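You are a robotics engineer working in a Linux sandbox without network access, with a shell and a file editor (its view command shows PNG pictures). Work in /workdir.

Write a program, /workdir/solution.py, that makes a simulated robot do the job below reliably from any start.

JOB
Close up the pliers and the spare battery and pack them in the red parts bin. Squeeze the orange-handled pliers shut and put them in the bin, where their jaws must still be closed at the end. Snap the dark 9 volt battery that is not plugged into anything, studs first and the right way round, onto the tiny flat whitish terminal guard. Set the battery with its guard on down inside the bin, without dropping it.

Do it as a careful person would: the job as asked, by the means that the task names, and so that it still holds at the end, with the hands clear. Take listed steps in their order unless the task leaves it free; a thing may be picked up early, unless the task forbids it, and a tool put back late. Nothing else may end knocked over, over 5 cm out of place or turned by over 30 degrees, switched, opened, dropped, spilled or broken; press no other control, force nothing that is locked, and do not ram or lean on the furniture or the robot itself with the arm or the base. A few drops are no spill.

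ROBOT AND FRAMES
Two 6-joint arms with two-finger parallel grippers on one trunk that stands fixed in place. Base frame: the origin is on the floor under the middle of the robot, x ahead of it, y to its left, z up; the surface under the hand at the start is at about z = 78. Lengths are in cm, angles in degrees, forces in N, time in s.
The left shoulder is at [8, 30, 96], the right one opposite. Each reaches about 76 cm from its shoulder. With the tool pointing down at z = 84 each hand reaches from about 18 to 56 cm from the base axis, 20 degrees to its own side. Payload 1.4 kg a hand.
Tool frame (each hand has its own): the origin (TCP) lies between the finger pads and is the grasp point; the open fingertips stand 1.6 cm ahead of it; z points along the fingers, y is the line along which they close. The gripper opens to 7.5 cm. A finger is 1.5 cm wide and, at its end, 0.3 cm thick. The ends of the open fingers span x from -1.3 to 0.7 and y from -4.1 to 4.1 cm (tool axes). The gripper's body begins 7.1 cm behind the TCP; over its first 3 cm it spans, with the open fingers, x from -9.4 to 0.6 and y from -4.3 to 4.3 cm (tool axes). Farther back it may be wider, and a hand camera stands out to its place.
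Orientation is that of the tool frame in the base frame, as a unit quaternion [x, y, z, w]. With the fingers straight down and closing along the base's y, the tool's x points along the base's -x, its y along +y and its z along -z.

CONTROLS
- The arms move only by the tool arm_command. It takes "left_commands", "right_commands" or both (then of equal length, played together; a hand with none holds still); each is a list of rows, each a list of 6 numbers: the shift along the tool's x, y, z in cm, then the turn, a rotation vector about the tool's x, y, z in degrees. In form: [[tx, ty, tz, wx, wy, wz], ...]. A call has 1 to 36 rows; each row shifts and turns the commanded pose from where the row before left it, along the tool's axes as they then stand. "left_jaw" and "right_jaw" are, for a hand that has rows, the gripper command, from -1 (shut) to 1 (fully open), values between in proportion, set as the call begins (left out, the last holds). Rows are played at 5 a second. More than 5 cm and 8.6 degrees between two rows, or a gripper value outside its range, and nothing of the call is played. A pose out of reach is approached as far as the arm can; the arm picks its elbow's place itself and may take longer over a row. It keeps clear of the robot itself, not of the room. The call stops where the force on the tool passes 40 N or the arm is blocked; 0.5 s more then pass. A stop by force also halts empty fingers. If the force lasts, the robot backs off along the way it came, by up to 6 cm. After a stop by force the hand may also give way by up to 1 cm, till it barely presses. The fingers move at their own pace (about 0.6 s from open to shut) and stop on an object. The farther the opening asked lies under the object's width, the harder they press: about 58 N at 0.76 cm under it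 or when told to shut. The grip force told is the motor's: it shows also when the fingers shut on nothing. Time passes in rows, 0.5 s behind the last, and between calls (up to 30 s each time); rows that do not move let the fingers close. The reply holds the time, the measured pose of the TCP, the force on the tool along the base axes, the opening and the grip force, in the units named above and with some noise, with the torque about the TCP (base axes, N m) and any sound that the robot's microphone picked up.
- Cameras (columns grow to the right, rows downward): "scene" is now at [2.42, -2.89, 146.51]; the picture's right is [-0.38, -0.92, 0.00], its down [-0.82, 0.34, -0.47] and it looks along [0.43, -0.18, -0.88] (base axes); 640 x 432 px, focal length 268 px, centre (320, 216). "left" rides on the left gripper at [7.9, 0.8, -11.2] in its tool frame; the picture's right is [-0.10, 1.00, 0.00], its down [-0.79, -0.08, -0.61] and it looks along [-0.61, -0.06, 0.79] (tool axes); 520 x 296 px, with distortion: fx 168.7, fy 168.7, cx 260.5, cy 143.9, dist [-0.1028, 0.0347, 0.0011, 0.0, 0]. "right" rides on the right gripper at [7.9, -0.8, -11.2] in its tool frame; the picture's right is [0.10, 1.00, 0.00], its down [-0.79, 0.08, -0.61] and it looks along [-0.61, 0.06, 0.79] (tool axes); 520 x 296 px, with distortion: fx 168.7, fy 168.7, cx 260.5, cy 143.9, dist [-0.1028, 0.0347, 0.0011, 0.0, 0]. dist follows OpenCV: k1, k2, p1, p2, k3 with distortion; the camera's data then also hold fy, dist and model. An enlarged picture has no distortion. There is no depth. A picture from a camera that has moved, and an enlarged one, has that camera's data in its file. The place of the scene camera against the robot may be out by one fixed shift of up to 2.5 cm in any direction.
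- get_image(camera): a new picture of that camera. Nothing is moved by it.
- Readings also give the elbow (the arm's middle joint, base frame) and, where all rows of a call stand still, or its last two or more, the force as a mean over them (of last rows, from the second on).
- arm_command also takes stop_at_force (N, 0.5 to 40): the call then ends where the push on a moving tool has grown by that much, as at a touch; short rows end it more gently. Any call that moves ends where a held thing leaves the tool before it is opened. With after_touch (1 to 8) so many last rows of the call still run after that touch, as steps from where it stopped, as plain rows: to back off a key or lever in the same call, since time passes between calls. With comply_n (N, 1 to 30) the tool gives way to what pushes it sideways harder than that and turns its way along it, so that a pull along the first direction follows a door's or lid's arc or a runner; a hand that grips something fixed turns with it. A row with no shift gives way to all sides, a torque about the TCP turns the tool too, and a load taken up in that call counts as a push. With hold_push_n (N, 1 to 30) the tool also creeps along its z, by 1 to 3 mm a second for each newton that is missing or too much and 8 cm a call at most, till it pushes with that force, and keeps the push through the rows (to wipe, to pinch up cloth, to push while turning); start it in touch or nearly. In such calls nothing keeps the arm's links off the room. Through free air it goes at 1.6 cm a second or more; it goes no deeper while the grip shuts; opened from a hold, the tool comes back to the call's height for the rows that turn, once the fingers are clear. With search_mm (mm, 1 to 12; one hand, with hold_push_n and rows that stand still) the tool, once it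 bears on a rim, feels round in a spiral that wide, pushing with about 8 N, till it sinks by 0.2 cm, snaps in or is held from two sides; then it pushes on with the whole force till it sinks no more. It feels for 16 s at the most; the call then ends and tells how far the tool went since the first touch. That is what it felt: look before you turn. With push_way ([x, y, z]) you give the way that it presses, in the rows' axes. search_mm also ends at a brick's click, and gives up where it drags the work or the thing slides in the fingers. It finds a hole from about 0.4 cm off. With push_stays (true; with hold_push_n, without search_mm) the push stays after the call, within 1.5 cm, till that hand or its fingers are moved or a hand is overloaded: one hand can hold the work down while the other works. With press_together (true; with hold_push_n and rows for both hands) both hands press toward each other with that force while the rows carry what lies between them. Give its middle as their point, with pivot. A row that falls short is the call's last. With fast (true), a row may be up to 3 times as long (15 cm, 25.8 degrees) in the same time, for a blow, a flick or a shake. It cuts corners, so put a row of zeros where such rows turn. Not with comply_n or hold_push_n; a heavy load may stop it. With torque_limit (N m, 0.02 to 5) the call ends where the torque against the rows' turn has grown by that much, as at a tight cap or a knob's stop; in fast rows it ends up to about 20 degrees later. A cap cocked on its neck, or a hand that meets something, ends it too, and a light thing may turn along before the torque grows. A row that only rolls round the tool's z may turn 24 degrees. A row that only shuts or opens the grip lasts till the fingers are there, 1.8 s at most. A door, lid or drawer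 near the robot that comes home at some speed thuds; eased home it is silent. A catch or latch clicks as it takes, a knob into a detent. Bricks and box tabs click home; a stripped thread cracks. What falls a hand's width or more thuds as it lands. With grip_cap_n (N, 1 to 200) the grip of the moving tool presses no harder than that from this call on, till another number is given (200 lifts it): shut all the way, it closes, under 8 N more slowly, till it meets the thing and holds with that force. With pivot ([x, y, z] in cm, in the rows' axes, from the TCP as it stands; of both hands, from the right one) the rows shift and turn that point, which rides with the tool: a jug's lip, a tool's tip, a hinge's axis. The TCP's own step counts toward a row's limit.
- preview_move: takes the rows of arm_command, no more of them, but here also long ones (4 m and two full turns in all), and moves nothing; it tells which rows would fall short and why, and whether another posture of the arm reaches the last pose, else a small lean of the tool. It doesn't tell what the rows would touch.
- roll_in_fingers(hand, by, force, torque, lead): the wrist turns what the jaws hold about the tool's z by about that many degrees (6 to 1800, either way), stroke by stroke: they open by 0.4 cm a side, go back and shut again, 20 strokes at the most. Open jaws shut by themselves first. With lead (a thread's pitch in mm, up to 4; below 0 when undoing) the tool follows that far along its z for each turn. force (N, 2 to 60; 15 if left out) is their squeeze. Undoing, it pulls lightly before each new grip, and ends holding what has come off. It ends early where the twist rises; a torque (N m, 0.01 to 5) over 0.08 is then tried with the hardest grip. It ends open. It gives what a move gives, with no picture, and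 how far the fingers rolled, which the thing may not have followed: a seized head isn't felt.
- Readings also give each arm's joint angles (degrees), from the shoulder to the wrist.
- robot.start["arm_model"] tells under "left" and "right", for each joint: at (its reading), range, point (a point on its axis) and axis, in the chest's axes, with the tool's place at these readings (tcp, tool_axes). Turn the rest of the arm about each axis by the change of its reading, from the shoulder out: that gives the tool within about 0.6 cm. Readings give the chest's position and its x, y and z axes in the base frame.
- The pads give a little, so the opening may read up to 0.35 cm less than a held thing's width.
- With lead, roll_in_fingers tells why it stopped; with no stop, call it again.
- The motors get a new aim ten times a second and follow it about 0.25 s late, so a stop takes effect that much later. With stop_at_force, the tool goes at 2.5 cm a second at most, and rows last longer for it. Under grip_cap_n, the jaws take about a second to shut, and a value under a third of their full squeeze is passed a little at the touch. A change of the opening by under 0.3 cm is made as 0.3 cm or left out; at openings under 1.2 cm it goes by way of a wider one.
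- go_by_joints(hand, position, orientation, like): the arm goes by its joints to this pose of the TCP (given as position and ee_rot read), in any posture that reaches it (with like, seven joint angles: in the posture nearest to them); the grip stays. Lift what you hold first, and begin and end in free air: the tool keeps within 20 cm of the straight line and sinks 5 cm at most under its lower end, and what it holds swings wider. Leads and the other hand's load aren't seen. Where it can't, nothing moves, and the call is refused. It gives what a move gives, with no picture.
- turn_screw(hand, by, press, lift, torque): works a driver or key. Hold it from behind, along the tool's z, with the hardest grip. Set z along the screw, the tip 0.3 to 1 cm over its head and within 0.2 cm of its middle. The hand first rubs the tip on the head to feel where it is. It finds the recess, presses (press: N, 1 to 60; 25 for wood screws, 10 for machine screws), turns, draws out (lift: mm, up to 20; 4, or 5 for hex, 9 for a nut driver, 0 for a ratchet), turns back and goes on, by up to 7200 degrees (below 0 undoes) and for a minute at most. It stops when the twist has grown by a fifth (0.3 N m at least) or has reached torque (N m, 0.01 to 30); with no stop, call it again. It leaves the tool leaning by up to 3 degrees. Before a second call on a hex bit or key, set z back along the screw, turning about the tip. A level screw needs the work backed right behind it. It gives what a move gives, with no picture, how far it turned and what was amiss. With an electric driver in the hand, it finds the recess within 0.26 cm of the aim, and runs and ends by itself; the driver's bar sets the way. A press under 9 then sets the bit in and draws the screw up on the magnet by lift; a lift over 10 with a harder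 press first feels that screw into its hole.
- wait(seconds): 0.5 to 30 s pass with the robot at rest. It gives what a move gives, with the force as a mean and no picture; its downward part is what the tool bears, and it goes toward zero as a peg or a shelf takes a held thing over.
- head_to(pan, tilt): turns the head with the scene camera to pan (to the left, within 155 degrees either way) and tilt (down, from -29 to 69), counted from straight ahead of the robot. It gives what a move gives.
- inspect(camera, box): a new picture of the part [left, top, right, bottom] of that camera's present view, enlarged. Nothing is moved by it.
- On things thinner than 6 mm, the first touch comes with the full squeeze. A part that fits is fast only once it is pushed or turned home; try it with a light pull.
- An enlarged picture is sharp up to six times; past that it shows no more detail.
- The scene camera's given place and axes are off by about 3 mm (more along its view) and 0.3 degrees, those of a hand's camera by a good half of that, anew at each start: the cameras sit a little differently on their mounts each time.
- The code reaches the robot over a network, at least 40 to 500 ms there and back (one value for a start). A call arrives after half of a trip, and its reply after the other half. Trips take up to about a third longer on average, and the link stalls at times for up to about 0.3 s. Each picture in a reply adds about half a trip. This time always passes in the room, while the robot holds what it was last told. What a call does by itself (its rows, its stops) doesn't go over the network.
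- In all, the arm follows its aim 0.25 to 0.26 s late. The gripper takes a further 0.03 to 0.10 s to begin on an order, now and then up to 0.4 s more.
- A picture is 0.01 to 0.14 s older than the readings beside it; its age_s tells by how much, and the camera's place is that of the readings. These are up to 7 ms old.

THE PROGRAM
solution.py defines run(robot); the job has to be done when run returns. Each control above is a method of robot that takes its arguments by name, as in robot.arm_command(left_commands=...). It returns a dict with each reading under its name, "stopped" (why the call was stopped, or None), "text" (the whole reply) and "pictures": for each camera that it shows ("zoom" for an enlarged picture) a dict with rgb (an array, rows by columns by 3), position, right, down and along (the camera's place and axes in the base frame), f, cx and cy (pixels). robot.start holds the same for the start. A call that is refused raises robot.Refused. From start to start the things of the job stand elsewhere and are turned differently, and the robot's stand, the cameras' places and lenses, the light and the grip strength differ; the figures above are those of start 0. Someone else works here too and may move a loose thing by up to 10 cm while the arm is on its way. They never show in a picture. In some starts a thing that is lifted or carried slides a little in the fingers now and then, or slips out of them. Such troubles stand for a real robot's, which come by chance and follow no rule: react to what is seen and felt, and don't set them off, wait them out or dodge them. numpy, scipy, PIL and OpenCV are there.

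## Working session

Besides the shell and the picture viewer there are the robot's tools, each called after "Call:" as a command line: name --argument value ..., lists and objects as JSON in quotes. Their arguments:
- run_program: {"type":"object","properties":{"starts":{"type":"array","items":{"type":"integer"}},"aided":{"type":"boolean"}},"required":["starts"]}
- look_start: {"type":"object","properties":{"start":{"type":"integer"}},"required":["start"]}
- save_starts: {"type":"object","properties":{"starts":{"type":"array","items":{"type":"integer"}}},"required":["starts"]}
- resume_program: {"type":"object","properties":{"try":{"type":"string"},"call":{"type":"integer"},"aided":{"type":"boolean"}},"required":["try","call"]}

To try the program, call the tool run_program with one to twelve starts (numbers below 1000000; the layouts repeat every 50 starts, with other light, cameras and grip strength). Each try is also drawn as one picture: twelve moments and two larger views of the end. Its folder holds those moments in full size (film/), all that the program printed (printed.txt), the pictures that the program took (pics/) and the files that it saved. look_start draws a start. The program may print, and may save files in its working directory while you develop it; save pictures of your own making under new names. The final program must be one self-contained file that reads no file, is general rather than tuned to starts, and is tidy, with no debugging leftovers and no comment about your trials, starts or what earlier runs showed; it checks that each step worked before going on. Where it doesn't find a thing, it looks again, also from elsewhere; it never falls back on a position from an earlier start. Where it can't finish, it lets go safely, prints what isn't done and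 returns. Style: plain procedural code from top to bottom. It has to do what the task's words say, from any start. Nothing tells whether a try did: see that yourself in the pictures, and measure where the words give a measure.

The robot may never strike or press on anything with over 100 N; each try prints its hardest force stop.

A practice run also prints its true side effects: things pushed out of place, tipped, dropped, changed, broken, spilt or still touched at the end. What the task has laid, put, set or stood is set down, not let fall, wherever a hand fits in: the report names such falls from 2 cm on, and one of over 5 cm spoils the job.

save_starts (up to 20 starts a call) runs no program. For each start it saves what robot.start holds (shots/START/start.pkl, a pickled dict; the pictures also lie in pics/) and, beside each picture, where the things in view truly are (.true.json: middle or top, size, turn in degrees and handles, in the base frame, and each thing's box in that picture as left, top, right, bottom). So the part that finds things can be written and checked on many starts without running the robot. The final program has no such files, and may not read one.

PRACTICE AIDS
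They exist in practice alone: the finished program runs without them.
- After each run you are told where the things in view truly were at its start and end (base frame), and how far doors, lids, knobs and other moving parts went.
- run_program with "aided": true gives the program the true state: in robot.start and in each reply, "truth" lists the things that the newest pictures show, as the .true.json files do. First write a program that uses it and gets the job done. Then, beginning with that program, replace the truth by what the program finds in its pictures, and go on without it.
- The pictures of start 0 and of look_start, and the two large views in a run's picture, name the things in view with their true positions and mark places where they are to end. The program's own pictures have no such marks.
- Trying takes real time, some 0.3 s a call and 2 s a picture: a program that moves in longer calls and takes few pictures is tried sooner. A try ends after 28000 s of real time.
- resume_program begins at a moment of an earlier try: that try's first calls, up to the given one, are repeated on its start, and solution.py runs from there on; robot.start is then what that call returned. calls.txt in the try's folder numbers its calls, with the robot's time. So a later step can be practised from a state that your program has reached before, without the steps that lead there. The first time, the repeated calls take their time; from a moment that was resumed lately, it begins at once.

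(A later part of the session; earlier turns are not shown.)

```bash
cd /workdir; wc -l src/*.py; cat src/a_shapes.py src/b_plan.py
```

```text
  240 src/a_shapes.py
  310 src/b_plan.py
  267 src/c_sight.py
  161 src/d_motion.py
  107 src/e_look.py
  196 src/f_job.py
 1281 total
"""Squeezes the pliers shut and packs them in the red bin, then snaps the spare battery onto its guard and packs it too.

Poses are 4 x 4 matrices in cm. The things are found by fitting their outlines to the pictures. The hands do not lie
quite where their readings say, so before each close move a hand's own camera is used to set its readings right.
"""
import functools
import itertools

import cv2
import numpy as np
from numpy.linalg import inv, norm
from scipy.spatial import ConvexHull
from scipy.spatial.transform import Rotation

TABLE = 78.0
FULL_GAP = 7.5
SIDE = {"left": 1, "right": -1}

link = {}       # the robot and its newest readings
cameras = {}    # for each camera: its whole view; for a hand's camera, as seen from the tool
error = {}      # for each hand: the shift and turn from its reading to where it is seen to be
wanted = {}     # for each hand: the reading that it was last sent to
aim = {}        # for each hand: the pose that its motors are told, which its soft joints stay short of
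things = {}     # for each thing: its pose
state = {}      # what else is known of the things
held = {}       # the thing that is carried: its name, the hand, its pose in the tool frame and the fingers' gap
dice = np.random.default_rng(0)


class Trouble(Exception):
    """A step did not work."""


# ---------------------------------------------------------------- poses

def turn(axes, degrees):
    return Rotation.from_euler(axes, degrees, degrees=True).as_matrix()


def rotation(vector):
    return Rotation.from_rotvec(vector, degrees=True).as_matrix()


def rotation_vector(axes):
    return Rotation.from_matrix(axes).as_rotvec(degrees=True)


def frame(place=(0, 0, 0), axes=np.eye(3)):
    place, axes = np.asarray(place, float), np.asarray(axes)
    pose = np.zeros(np.broadcast_shapes(place.shape[:-1], axes.shape[:-2]) + (4, 4))
    pose[..., :3, :3], pose[..., :3, 3], pose[..., 3, 3] = axes, place, 1
    return pose


def apply(pose, points):
    points = np.asarray(points, float)
    if points.ndim == 1:
        return pose[..., :3, :3] @ points + pose[..., :3, 3]
    return points @ np.swapaxes(pose[..., :3, :3], -1, -2) + pose[..., None, :3, 3]


def moved(pose, shift):
    return frame(pose[..., :3, 3] + shift, pose[..., :3, :3])


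def raised(pose, height):
    return moved(pose, np.multiply.outer(height, (0, 0, 1)))


def turned(pose, axes, about):
    return frame(about - axes @ about, axes) @ pose


def squared(pose, way, about):
    """The pose, turned till the nearest of its axes lies along the way."""
    shares = way @ pose[:3, :3]
    nearest = abs(shares).argmax()
    return turned(pose, Rotation.align_vectors(way, pose[:3, nearest] * np.sign(shares[nearest]))[0].as_matrix(), about)


def difference(pose, other):
    """The shift and the rotation vector that lead from one pose to the other."""
    return other[..., :3, 3] - pose[..., :3, 3], rotation_vector(other[..., :3, :3] @ inv(pose[..., :3, :3]))


def between(pose, other, share):
    shift, angle = difference(pose, other)
    return frame(pose[:3, 3] + np.multiply.outer(share, shift), rotation(np.multiply.outer(share, angle)) @ pose[:3, :3])


def pointing(yaw, pitch=0.0):
    """Tool axes with the fingers down, the hand's camera looking toward yaw, the fingers swung that way by pitch."""
    return turn("z", yaw) @ np.diag([-1.0, 1, -1]) @ turn("y", -pitch)


# ---------------------------------------------------------------- shapes

GREY, RED, DARK, GRIP, GRIP_ON_RED, GREY_OR_DARK = range(6)     # the colour cue that sets a piece off from its surroundings
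CUES = np.array([(-0.5, -0.5, 1), (1, -1.6, 0.3), (-0.33, -0.33, -0.33), (0, -1, 0), (0, 1, -1)], "f4") / 255
CIRCLE = [(np.cos(a), np.sin(a)) for a in np.arange(16) * np.pi / 8]
BIN_FLOOR = 0.4
GUARD_TOP = 0.4
STUDS_MEET = 0.6        # the battery's height over the table when its studs bear on the guard's
PLIERS_OPEN = 30


def block(xs, ys, zs):
    return np.array(list(itertools.product(xs, ys, zs)), float)


def rounded_block(xs, ys, zs, radius):
    corners = block(xs, ys, zs)
    signs = np.sign(corners - corners.mean(0))
    ways = block((0, 1), (0, 1), (0, 1))[1:]
    ways /= norm(ways, axis=1)[:, None]
    return (corners[:, None] + signs[:, None] * (ways - 1) * radius).reshape(-1, 3)


def disc(x, y, radius, zs):
    return np.array([(x + radius * c, y + radius * s, z) for c, s in CIRCLE for z in zs])


def piece(corners, cue=None, spacing=0.5):
    """A convex piece. Each point along its edges comes with the edge's way and the normals of the two faces there."""
    hull = ConvexHull(corners)
    normals, edges = hull.equations[:, :3], []
    for k, face in enumerate(hull.simplices):
        for i, other in enumerate(hull.neighbors[k]):
            if k < other and normals[k] @ normals[other] < 0.9999:
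                a, b = corners[np.delete(face, i)]
                count = round(norm(b - a) / spacing)
                edges += [(a + (b - a) * (j + 0.5) / count, (b - a) / norm(b - a), normals[k], normals[other]) for j in range(count)]
    return {"corners": corners[hull.vertices], "planes": np.unique(hull.equations.round(5), axis=0),
            "edges": np.reshape(edges, (-1, 4, 3)), "cue": cue}


def shape(pieces, spacing=1.0):
    """A body made of convex pieces, with points spread over it about that far apart."""
    points = np.vstack([part["corners"] for part in pieces] + [part["edges"][:, 0] for part in pieces])
    outermost = (points @ block(*[(-1, 0, 1)] * 3).T).argmax(0)
    points = points[np.union1d(outermost, np.unique(np.round(points / spacing * 2), axis=0, return_index=True)[1])]
    drawn = [part for part in pieces if part["cue"] is not None] or pieces
    return {"pieces": pieces, "points": points, "middle": (points.min(0) + points.max(0)) / 2, "size": norm(np.ptp(points, axis=0)),
            "edges": np.vstack([part["edges"] for part in drawn]),
            "cues": np.concatenate([[part["cue"]] * len(part["edges"]) for part in drawn])}


@functools.cache
def pliers_shape(opening, face):
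    """Origin under the pivot, x toward the jaws. The curved handle lies toward +y, or with face -1 toward -y."""
    curved = [(-0.6, 1.3, 2.5), (-1.7, 0.35, 3.35), (-2.8, 0.35, 3.42), (-4.6, 1.2, 3.48), (-7, 1.52, 3.92), (-10, 1.72, 4.18),
              (-12, 1.75, 3.92), (-13.3, 1.65, 3.5), (-14.05, 1.9, 3.0), (-14.35, 2.3, 2.55)]
    straight = [(-1.6, 1.1, 2.3), (-2, 0.65, 2.9), (-3.2, 0.27, 3.24), (-5.3, 0.58, 2.67), (-11.5, 0.27, 2.6), (-13.5, 0.42, 2.44),
                (-14.7, 0.65, 2.2), (-15.2, 1.0, 1.85), (-15.4, 1.3, 1.55)]
    jaw = np.array([(x, y, z) for x, y in [(0.5, -1.55), (2, -1.5), (4, -1.15), (5.95, -0.5), (5.95, 0), (0.5, 0)] for z in (0.45, 1.35)])
    pieces = [piece(disc(0, 0, 1.25, (0.3, 1.5)))]
    for sections, side in ((curved, face), (straight, -face)):
        rings = [[(x, (inner + outer + (outer - inner) * c) / 2, 0.9 + min(0.4 * (outer - inner), 0.9) * s) for c, s in CIRCLE]
                 for x, inner, outer in sections]
        half = [(np.array(a + b), GRIP) for a, b in zip(rings, rings[1:])] + [(jaw, GREY), (block((-1.7, 0.2), (0, 1.6), (0.6, 1.2)), None)]
        pieces += [piece(corners * [1, side, 1] @ turn("z", side * opening / 2), cue, 0.4) for corners, cue in half]
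    return shape(pieces, 2.0)


@functools.cache
def bin_shape():
    """Origin under the middle, the low front wall toward -y."""
    pieces = []
    for xs, ys, height in (((-1, -0.96), (-1, 1), 12.5), ((0.96, 1), (-1, 1), 12.5), ((-1, 1), (0.96, 1), 12.5),
                           ((-1, 1), (-1, -0.97), 6.15), ((-1, 1), (-1, 1), BIN_FLOOR)):
        corners = block(xs, ys, (0, height))
        corners[:, :2] *= [7.0, 11.3] + corners[:, 2:] * 0.036
        pieces.append(piece(corners, RED, 0.4))
    return shape(pieces)


def guard_plate(top):
    return piece(rounded_block((-1.51, 1.51), (-1.01, 1.01), (top - GUARD_TOP, top), 0.04), GREY, 0.08)


@functools.cache
def guard_shape():
    """Origin under the middle, the ring toward +x and the small stud toward -x."""
    return shape([guard_plate(GUARD_TOP), piece(block((-1, 1), (-0.35, 0.35), (0.3, 0.6)))])


@functools.cache
def battery_shape(guarded):
    """Origin between the ends of the studs, the small one toward +x; the labels' dark parts end short of that end."""
    case = piece(rounded_block((-1.3, 1.3), (-0.85, 0.85), (0.25, 4.65), 0.1), GREY_OR_DARK, 0.1)
    labels = piece(block((-1.1, 1.1), (-0.85, 0.85), (1.44, 4.5)), DARK, 0.1)
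    labels["edges"] = labels["edges"][(labels["edges"][:, 0, 2] < 1.45) & (abs(labels["edges"][:, 1, 0]) > 0.9)]
    return shape([case, labels, piece(block((-1, 0.9), (-0.35, 0.35), (0, 0.3)))] + [guard_plate(0)] * guarded)


def shape_of(name):
    if name == "pliers":
        return pliers_shape(state["opening"], state["face"])
    if name == "battery":
        return battery_shape(state["guarded"])
    return bin_shape() if name == "bin" else guard_shape()


def hand_shape(hand, gap):
    return gripper_shape(SIDE[hand], round(gap * 5) / 5)


@functools.cache
def gripper_shape(side, gap):
    """In the tool frame: the fingers, the gripper's body, the wrist, the camera and its stalk."""
    tip = block((-0.8, 0.6), (0, 0.3), (1.6,))
    middle = np.array([(0.7, 0, -1.5), (-3.4, 0, -1.5), (-3.4, 0.6, -1.5), (0.7, 0.9, -1.5)])
    root = block((-9.5, 0.8), (0, 2.3), (-5.3, -7.1))
    parts = [(np.vstack(pair) + [0, gap / 2, 0]) * [1, way, 1] for pair in ((tip, middle), (middle, root)) for way in (1, -1)]
    parts += [block((-9.6, 0.8), (-4.3, 4.3), (-8.5, -5.8)), block((-9.4, -7), (-1.5, 1.5), (-11.3, -8.5)),
              disc(-4.4, 0, 3, (-8.5, -21))[np.arange(32) % 4 < 2],
              block((-1.1, 1.1), (-1.1, 1.1), (-1.1, 1.1)) @ turn("y", 38) + [8.7, 0.85 * side, -12.0],
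              np.vstack([block((x,), (y - 0.4, y + 0.4), (-12.3, -11.4)) for x, y in ((-1.5, 0), (7.5, 0.8 * side))])]
    return shape([piece(corners, spacing=1.0) for corners in parts])


def middle_of(name, pose):
    return apply(pose, shape_of(name)["middle"])


def lowest(poses, points):
    return (poses[..., 2, :3] @ points.T).min(-1) + poses[..., 2, 3]


def resting(name, poses, floor=TABLE):
    return raised(poses, floor - lowest(poses, shape_of(name)["points"]))


def in_bin(name, pose):
    return name != "bin" and "bin" in things and (abs(apply(inv(things["bin"]), middle_of(name, pose))[:2]) < (7, 11.3)).all()


def levelled(name, pose):
    """The nearest pose in which the thing rests on one of its sides."""
    return resting(name, squared(pose, (0, 0, 1), middle_of(name, pose)), TABLE + BIN_FLOOR * in_bin(name, pose))


# ---------------------------------------------------------------- the arms

UPPER_ARM, FOREARM, ELBOW_STRAIGHT, WRIST, HAND, OFFSET = 26.4, 25.23, 13.76, 7.4, 16.63, 4.4
LEAST_BEND = 14     # degrees; a straighter arm cannot be steered finely
TRUNK = 12          # cm ahead of the shoulders that the wrist has to stay
LEVEL_TOOL = np.array([[0, 0, 1.0], [0, 1, 0], [-1, 0, 0]])


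def shoulder(hand):
    return np.array([6.0, 30 * SIDE[hand], 96])


def as_seen(hand, pose):
    shift, axes = error[hand]
    return frame(pose[..., :3, 3] + shift, axes @ pose[..., :3, :3])


def as_read(hand, pose):
    shift, axes = error[hand]
    return frame(pose[..., :3, 3] - shift, axes.T @ pose[..., :3, :3])


def reading(hand):
    return frame(link[hand + "_position"], Rotation.from_quat(link[hand + "_ee_rot"]).as_matrix())


def tool(hand):
    return as_seen(hand, reading(hand))


def gap_of(hand):
    return link[hand + "_finger_gap"]


def joints(hand, poses):
    """The six joint angles that come nearest to tool poses, and how many degrees they keep from the arm's limits."""
    poses = as_read(hand, poses.reshape(-1, 4, 4))
    wrist = apply(poses, (-OFFSET, 0, -HAND)) - shoulder(hand)
    swing = np.degrees(np.arctan2(wrist[:, 1], wrist[:, 0]))
    axes = turn("z", -swing[:, None]) @ poses[:, :3, :3]
    dip, slant = np.arctan2(-axes[:, 2, 2], axes[:, 0, 2]), np.arcsin(np.clip(axes[:, 1, 2], -1, 1))
    out = np.hypot(wrist[:, 0], wrist[:, 1]) - 2 - WRIST * np.cos(dip)
    up = wrist[:, 2] + WRIST * np.sin(dip)
    span = np.hypot(out, up)
    bend = np.arccos(np.clip((span ** 2 - UPPER_ARM ** 2 - FOREARM ** 2) / (2 * UPPER_ARM * FOREARM), -1, np.cos(np.radians(LEAST_BEND))))
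    lean = 90 - np.degrees(np.arctan2(up, out) + np.arctan2(FOREARM * np.sin(bend), UPPER_ARM + FOREARM * np.cos(bend)))
    elbow = np.degrees(bend) + ELBOW_STRAIGHT
    dip, slant = np.degrees(dip), np.degrees(slant)
    rest = np.swapaxes(turn("YZ", np.c_[dip, slant]) @ LEVEL_TOOL, 1, 2) @ axes
    q = np.c_[swing, lean, elbow, dip - lean - elbow + 90, slant, np.degrees(np.arctan2(rest[:, 1, 0], rest[:, 0, 0]))]
    slack = [(UPPER_ARM + FOREARM - span) * 6, (wrist[:, 0] - TRUNK) * 4, lean + 40, 165 - elbow,
             88 - abs(q[:, 3]), 80 - abs(slant), 118 - abs(q[:, 5])]
    return q, np.min(slack, axis=0)


def tool_poses(hand, q):
    """The tool poses for rows of joint angles."""
    swing, lean, elbow, flex, slant, roll = q.reshape(-1, 6).T
    dip = lean + elbow - 90 + flex
    falls = np.radians([lean - 90, lean + elbow - 90 - ELBOW_STRAIGHT, dip])
    lengths = np.array([UPPER_ARM, FOREARM, WRIST])
    out, up = 2 + lengths @ np.cos(falls), -lengths @ np.sin(falls)
    wrist = shoulder(hand) + np.c_[out * np.cos(np.radians(swing)), out * np.sin(np.radians(swing)), up]
    axes = turn("ZYZ", np.c_[swing, dip, slant]) @ LEVEL_TOOL @ turn("z", roll[:, None])
    return as_seen(hand, frame(wrist + axes @ [OFFSET, 0, HAND], axes))


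def parked(hand):
    """Out of the head's view and the other arm's way, with the hand's camera toward the middle of the table."""
    return as_seen(hand, frame((36, 38 * SIDE[hand], 99), pointing(-45 * SIDE[hand], 35)))


def other_hand(hand):
    return "left" if hand == "right" else "right"


# ---------------------------------------------------------------- room to move

AMPLE = 3.0         # cm of room that are as good as any more
HOVER = 4.0         # cm above its goal from which a hand goes straight down
PLAY_TO_GRIP, PLAY_TO_LEAVE = 1.6, 0.7      # cm by which the fingers stand wider than the thing
BIN_WALLS = [((-7.5, -11.75, 0), (-6.9, 11.75, 12.5)), ((6.9, -11.75, 0), (7.5, 11.75, 12.5)),
             ((-7.5, 11.3, 0), (7.5, 11.75, 12.5)), ((-7.5, 10.4, 10.5), (7.5, 11.75, 12.5)),
             ((-7.5, -11.75, 0), (7.5, -10.75, 6.2))]


def boxes_of(name, pose):
    """Boxes (pose, low corner, high corner) that enclose a thing."""
    if name == "bin":
        return [(pose, low, high) for low, high in BIN_WALLS]
    if name == "pliers":
        boxes = []
        for side, length, width in ((state["face"], 14.4, 4.2), (-state["face"], 15.4, 3.0)):
            half = pose @ frame(axes=turn("z", -side * state["opening"] / 2))
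            for corners in (block((-length, -0.5), (0, side * width), (0, 1.8)), block((-0.5, 6), (0, -side * 1.6), (0, 1.4))):
                boxes.append((half, corners.min(0), corners.max(0)))
        return boxes
    return [(pose, shape_of(name)["points"].min(0), shape_of(name)["points"].max(0))]


def obstacles(hand, *left_out):
    boxes = [box for name, pose in things.items() if name not in left_out for box in boxes_of(name, pose)]
    return boxes + [(parked(other_hand(hand)), (-13, -8, -35), (12, 8, 3))]


def distance(poses, points, boxes):
    """For each pose, how near the points that ride with it come to the boxes."""
    poses = poses.reshape(-1, 4, 4)
    near = np.full(len(poses), 2 * AMPLE)
    points = np.vstack([points.T, np.ones(len(points))]).astype("f4")
    bounds = block(*zip(points[:3].min(1), points[:3].max(1)))
    for pose, low, high in boxes:
        local = inv(moved(pose, pose[:3, :3] @ np.add(low, high) / 2)) @ poses
        half = (np.subtract(high, low) / 2).astype("f4")
        around = apply(local, bounds)
        close = np.flatnonzero((np.maximum(around.min(1), -around.max(1)) - half).max(1) < near)
        for some in np.array_split(close, len(close) // 100 + 1):
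            out = abs(local[some, :3].astype("f4") @ points) - half[:, None]
            gaps = np.sqrt((np.maximum(out, 0) ** 2).sum(1)) + np.minimum(out.max(1), 0)
            near[some] = np.minimum(near[some], gaps.min(1))
    return near


def slack_as_room(slack):
    return (slack - 1) / 4


def room_to_work(hand, poses, gap, boxes, seeing):
    """The room that the hand has at these poses and above them; only its fingertips may come near the table.

    Where it has to see what it does, the line from its camera to its fingertips needs room too.
    """
    points = hand_shape(hand, gap)["points"]
    poses = np.concatenate([poses, raised(poses, HOVER / 2)])
    room = np.minimum(lowest(poses, points[points[:, 2] < -3]) - TABLE, slack_as_room(joints(hand, poses)[1]))
    room[room > -2] = np.minimum(room[room > -2], distance(poses[room > -2], points, boxes))
    if seeing:
        room[room > -2] = np.minimum(room[room > -2], 2 * distance(poses[room > -2], np.linspace((8, 0, -11), (0, 0, 1), 25), boxes))
    return np.minimum(room.reshape(2, -1).min(0), AMPLE)


def room_to_pass(hand, poses):
    """The room that the hand and its load have at these poses."""
    points = hand_shape(hand, gap_of(hand))["points"]
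    if held:
        points = np.vstack([points, apply(held["pose"], shape_of(held["name"])["points"])])
    return np.minimum(distance(poses, points, obstacles(hand, held.get("name"))), lowest(poses, points) - TABLE + 0.5)


def route(hand, goal):
    """A way for the hand: even moves of the joints through two turning points, which are shifted till there is room."""
    ends = np.array([tool(hand), goal])
    first, last = joints(hand, ends)[0]
    stations = np.r_[np.linspace(0, 1, 8, endpoint=False), np.linspace(1, 2, 14, endpoint=False), np.linspace(2, 3, 9)]
    tries = np.zeros((32, 2, 6))
    tries[:, :, 2] = list(itertools.product((0, 4, 8, 12), repeat=2)) * 2
    outward = ends[:, :3, 3] - shoulder(hand)
    tries[16:, :, 3:] = np.cross(outward / norm(outward, axis=1)[:, None], (0, 0, 1.5)) * tries[16:, :, 2:3]
    for spread in np.geomspace(3, 0.4, 14):
        offsets = tries.reshape(-1, 6)
        around = np.tile(ends, (len(tries), 1, 1))
        q, slack = joints(hand, frame(around[:, :3, 3] + offsets[:, :3], rotation(offsets[:, 3:]) @ around[:, :3, :3]))
        corners = np.concatenate([np.tile(first, (len(tries), 1, 1)), q.reshape(-1, 2, 6), np.tile(last, (len(tries), 1, 1))], 1)
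        poses = tool_poses(hand, blend(stations) @ corners)
        room = np.c_[room_to_pass(hand, poses).reshape(len(tries), -1), slack_as_room(slack).reshape(-1, 2)]
        tight = np.exp(-2 * np.maximum(room, 0)) - 4 * np.minimum(room, 0)
        cost = tight[:, 1:].max(1) + 3 * tight.mean(1) + 0.001 * norm(tries * [1, 1, 1, 0.4, 0.4, 0.4], axis=2).sum(1)
        best = cost.argmin()
        way, least = corners[best], room[best, 2:].min()
        if least > AMPLE - 0.5:
            break
        changes = dice.normal(size=tries.shape) * (dice.random(tries.shape) < 0.3) * [1, 1, 1, 3, 3, 2] * spread
        tries = tries[best] + changes * (np.arange(len(tries)) > 0)[:, None, None]
    return tool_poses(hand, blend(np.linspace(0, 3, 601)) @ way), least


def blend(stations):
    return np.maximum(1 - abs(stations[:, None] - np.arange(4)), 0)


# ---------------------------------------------------------------- where to grip and where to put

def grips_of(name):
    """Ways to grip a thing: the hand, the tool's pose in the thing's frame, the width between the fingers and a dislike."""
    if name == "jaws":
        holds = [((ahead, 0, 0.9), 0.8, yaw, 4.2, (4.2 - ahead) / 4) for ahead in (4.2, 3.2) for yaw in (0, 180)]
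    elif name == "pliers":
        holds = [((-4, 0.1 * state["face"], 0.9), 0.9, yaw, 6.5, 0) for yaw in (0, 180)]
    elif name == "guard":
        holds = [((0, 0, 0.2), 1.4, yaw + skew, 2 + yaw % 180 / 90 + abs(skew) / 20, abs(skew) / 60)
                 for yaw in range(0, 360, 90) for skew in (-20, 0, 20)]
    else:
        holds = [((0, 0, 3.85), 0.85, yaw, 2.6 if yaw % 180 else 1.7, 0) for yaw in range(0, 360, 90)]
    pitches = (-40, *range(-20, 61, 10)) if name == "battery" else range(-20, 51, 10)
    return [(hand, frame(point - pointing(yaw, pitch) @ (-0.1, 0, depth), pointing(yaw, pitch)), width, dislike + abs(pitch - 15) / 200)
            for hand in SIDE for point, depth, yaw, width, dislike in holds for pitch in pitches]


def present_grip():
    return [(held["hand"], inv(held["pose"]), held["gap"], 0)] if held else []


def on_floor(poses, floor=TABLE):
    """The tool poses, raised where the fingertips would lie under the floor."""
    return raised(poses, np.maximum(floor - lowest(poses, block((-0.8, 0.6), (0,), (1.6,))), 0))


def rooms(name, poses, grips, onto=None, play=PLAY_TO_GRIP):
    """The room for each grip (rows) with the thing at each of the poses (columns), and the fingers open by so much more.

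    To set it onto another thing, the camera must see past it and the wrist must stand over it, which limits the pitch.
    """
    boxes = {hand: obstacles(hand, name, onto) for hand in {grip[0] for grip in grips}}
    room = np.array([room_to_work(hand, on_floor(poses @ grip), min(width + play, FULL_GAP), boxes[hand], onto or play == PLAY_TO_GRIP)
                     for hand, grip, width, _ in grips])
    pitches = np.degrees(np.arcsin([[-grip[1][2, 0]] for grip in grips]))
    return np.minimum(room, (16 - abs(pitches - 17)) / 3) if onto else room


def goals_in_bin(name):
    """For each grip the best pose that is found for the thing on the bin's floor, and what the pose itself is worth.

    The pliers point toward the arm that will bring the battery, since there is room for that beside their jaws.
    """
    body, boxes, goals = shape_of(name), obstacles("left", name), []
    spread, steepest = ((2, 0.1, 6, 15, 2), 33) if name == "pliers" else ((3, 5, 60, 6, 6), 13)
    ways = (np.sign(things["bin"][0, 0] * (things["bin"][1, 3] - 6)) * 90,) if name == "pliers" else (-90, 90)
    for grip in grips_of(name) + present_grip():
        tries = dice.normal(size=(120, 5)) * spread + np.outer(dice.choice(ways, 120), (0, 0, 1, 0, 0))
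        for shrink in np.geomspace(0.6, 0.1, 9):
            poses = frame(np.clip(tries[:, :3], (-5, -9, 0), (5, 9, 0)), turn("ZXY", tries[:, 2:])) @ frame(-body["middle"])
            poses = resting(name, things["bin"] @ poses, TABLE + BIN_FLOOR)
            tilt = norm(tries[:, 3:], axis=1)
            own = enough(distance(poses, body["points"], boxes) + 0.3) - 0.3 * (tilt / steepest) ** 2 - np.maximum(tilt - steepest, 0)
            worth = own + enough(rooms(name, poses, [grip], play=PLAY_TO_LEAVE)[0])
            best = np.argsort(-worth)[:4]
            if worth[best[0]] < -60 * shrink:
                break
            tries = np.vstack([tries[best], np.repeat(tries[best], 12, axis=0) + dice.normal(size=(48, 5)) * spread * shrink])
        goals.append((poses[best[0]], own[best[0]]))
    return [np.array(column) for column in zip(*goals)]


def free_around(points):
    """How much free table there is around the places under the points."""
    cells = np.clip(np.round((points[..., :2] - GRID[0, 0, :2]) * 4).astype(int), 0, np.array(GRID.shape[:2]) - 1)
    return state["free"][cells[..., 0], cells[..., 1]]


def goals_on_table(name):
    """Poses for the thing on free table, and what they are worth."""
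    places = GRID[::12, ::12][state["free"][::12, ::12] > 3.5]
    places = places[norm(places[:, :2] - (38, 0), axis=1).argsort()[:80]]
    turns = frame(axes=turn("z", np.arange(0, 360, 30.0)[:, None])) @ frame(-shape_of(name)["middle"])
    poses = resting(name, (frame(places)[:, None] @ turns).reshape(-1, 4, 4))
    poses = poses[free_around(apply(poses, shape_of(name)["points"])).min(1) > 1]
    poses = poses[distance(poses, shape_of(name)["points"], obstacles("left", name)) > 2]
    return poses, -norm(middle_of(name, poses) - middle_of(name, things[name]), axis=1) / 200


def ease_of_snapping(poses):
    """What poses of the guard are worth for the battery to be set onto it, at best with the grip that picks it up."""
    grips = present_grip() if held.get("name") == "battery" else grips_of("battery")
    here = AMPLE if held.get("name") == "battery" else rooms("battery", things["battery"][None], grips)
    there = rooms("battery", raised(poses, STUDS_MEET), grips, "guard", PLAY_TO_LEAVE)
    return (enough(there) + np.maximum(enough(here), -0.6)).max(0)


def goals_for_guard(name):
    poses, nearness = goals_on_table(name)
    return poses, nearness + 2 * ease_of_snapping(poses) - np.maximum(6 - free_around(poses[:, :3, 3]), 0) / 20


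def goals_on_guard(_):
    return raised(things["guard"], STUDS_MEET)[None], np.zeros(1)


def choose(name, goals, onto=None):
    """The hand, grip, width and pose for the next move of a thing toward one of the goals, and whether that ends there.

    Where no grip has room both here and at a goal, the move ends on the table, where the thing can be gripped anew.
    """
    poses, own = goals
    grips = grips_of(name)
    now = present_grip() or grips
    dislikes, dislike_now = (np.array([grip[3:] for grip in some]) for some in (grips, now))
    here = np.full((1, 1), AMPLE) if held else rooms(name, things[name][None], grips)
    there = rooms(name, poses, now, onto, PLAY_TO_LEAVE)
    worth = enough(here) + enough(there) + own - dislike_now
    grip, goal = np.unravel_index(worth.argmax(), worth.shape)
    best, least, move = worth[grip, goal], min(here[grip, 0], there[grip, goal]), (*now[grip][:3], poses[goal], True)
    stops, nearness = goals_on_table(name)
    if least < 1.5 and len(stops):
        at_stop = rooms(name, stops, grips)
        at_goal = rooms(name, poses, grips, onto, PLAY_TO_LEAVE) if held else there
        onward = (enough(at_stop) + (enough(at_goal) + own).max(1)[:, None] - dislikes).max(0)
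        worth = enough(here) + enough(rooms(name, stops, now) if held else at_stop) - dislike_now + onward + nearness - (0.6 if held else 0.25)
        grip, stop = np.unravel_index(worth.argmax(), worth.shape)
        if worth[grip, stop] > best:
            best, move = worth[grip, stop], (*now[grip][:3], stops[stop], False)
    if best < enough(-0.4):
        raise Trouble(f"no hand has room to move the {name}")
    return move


def enough(room):
    """What so much room is worth: the first centimetre counts most."""
    return -1.5 * np.exp(-np.maximum(room, 0)) + 9 * np.minimum(room, 0)
```

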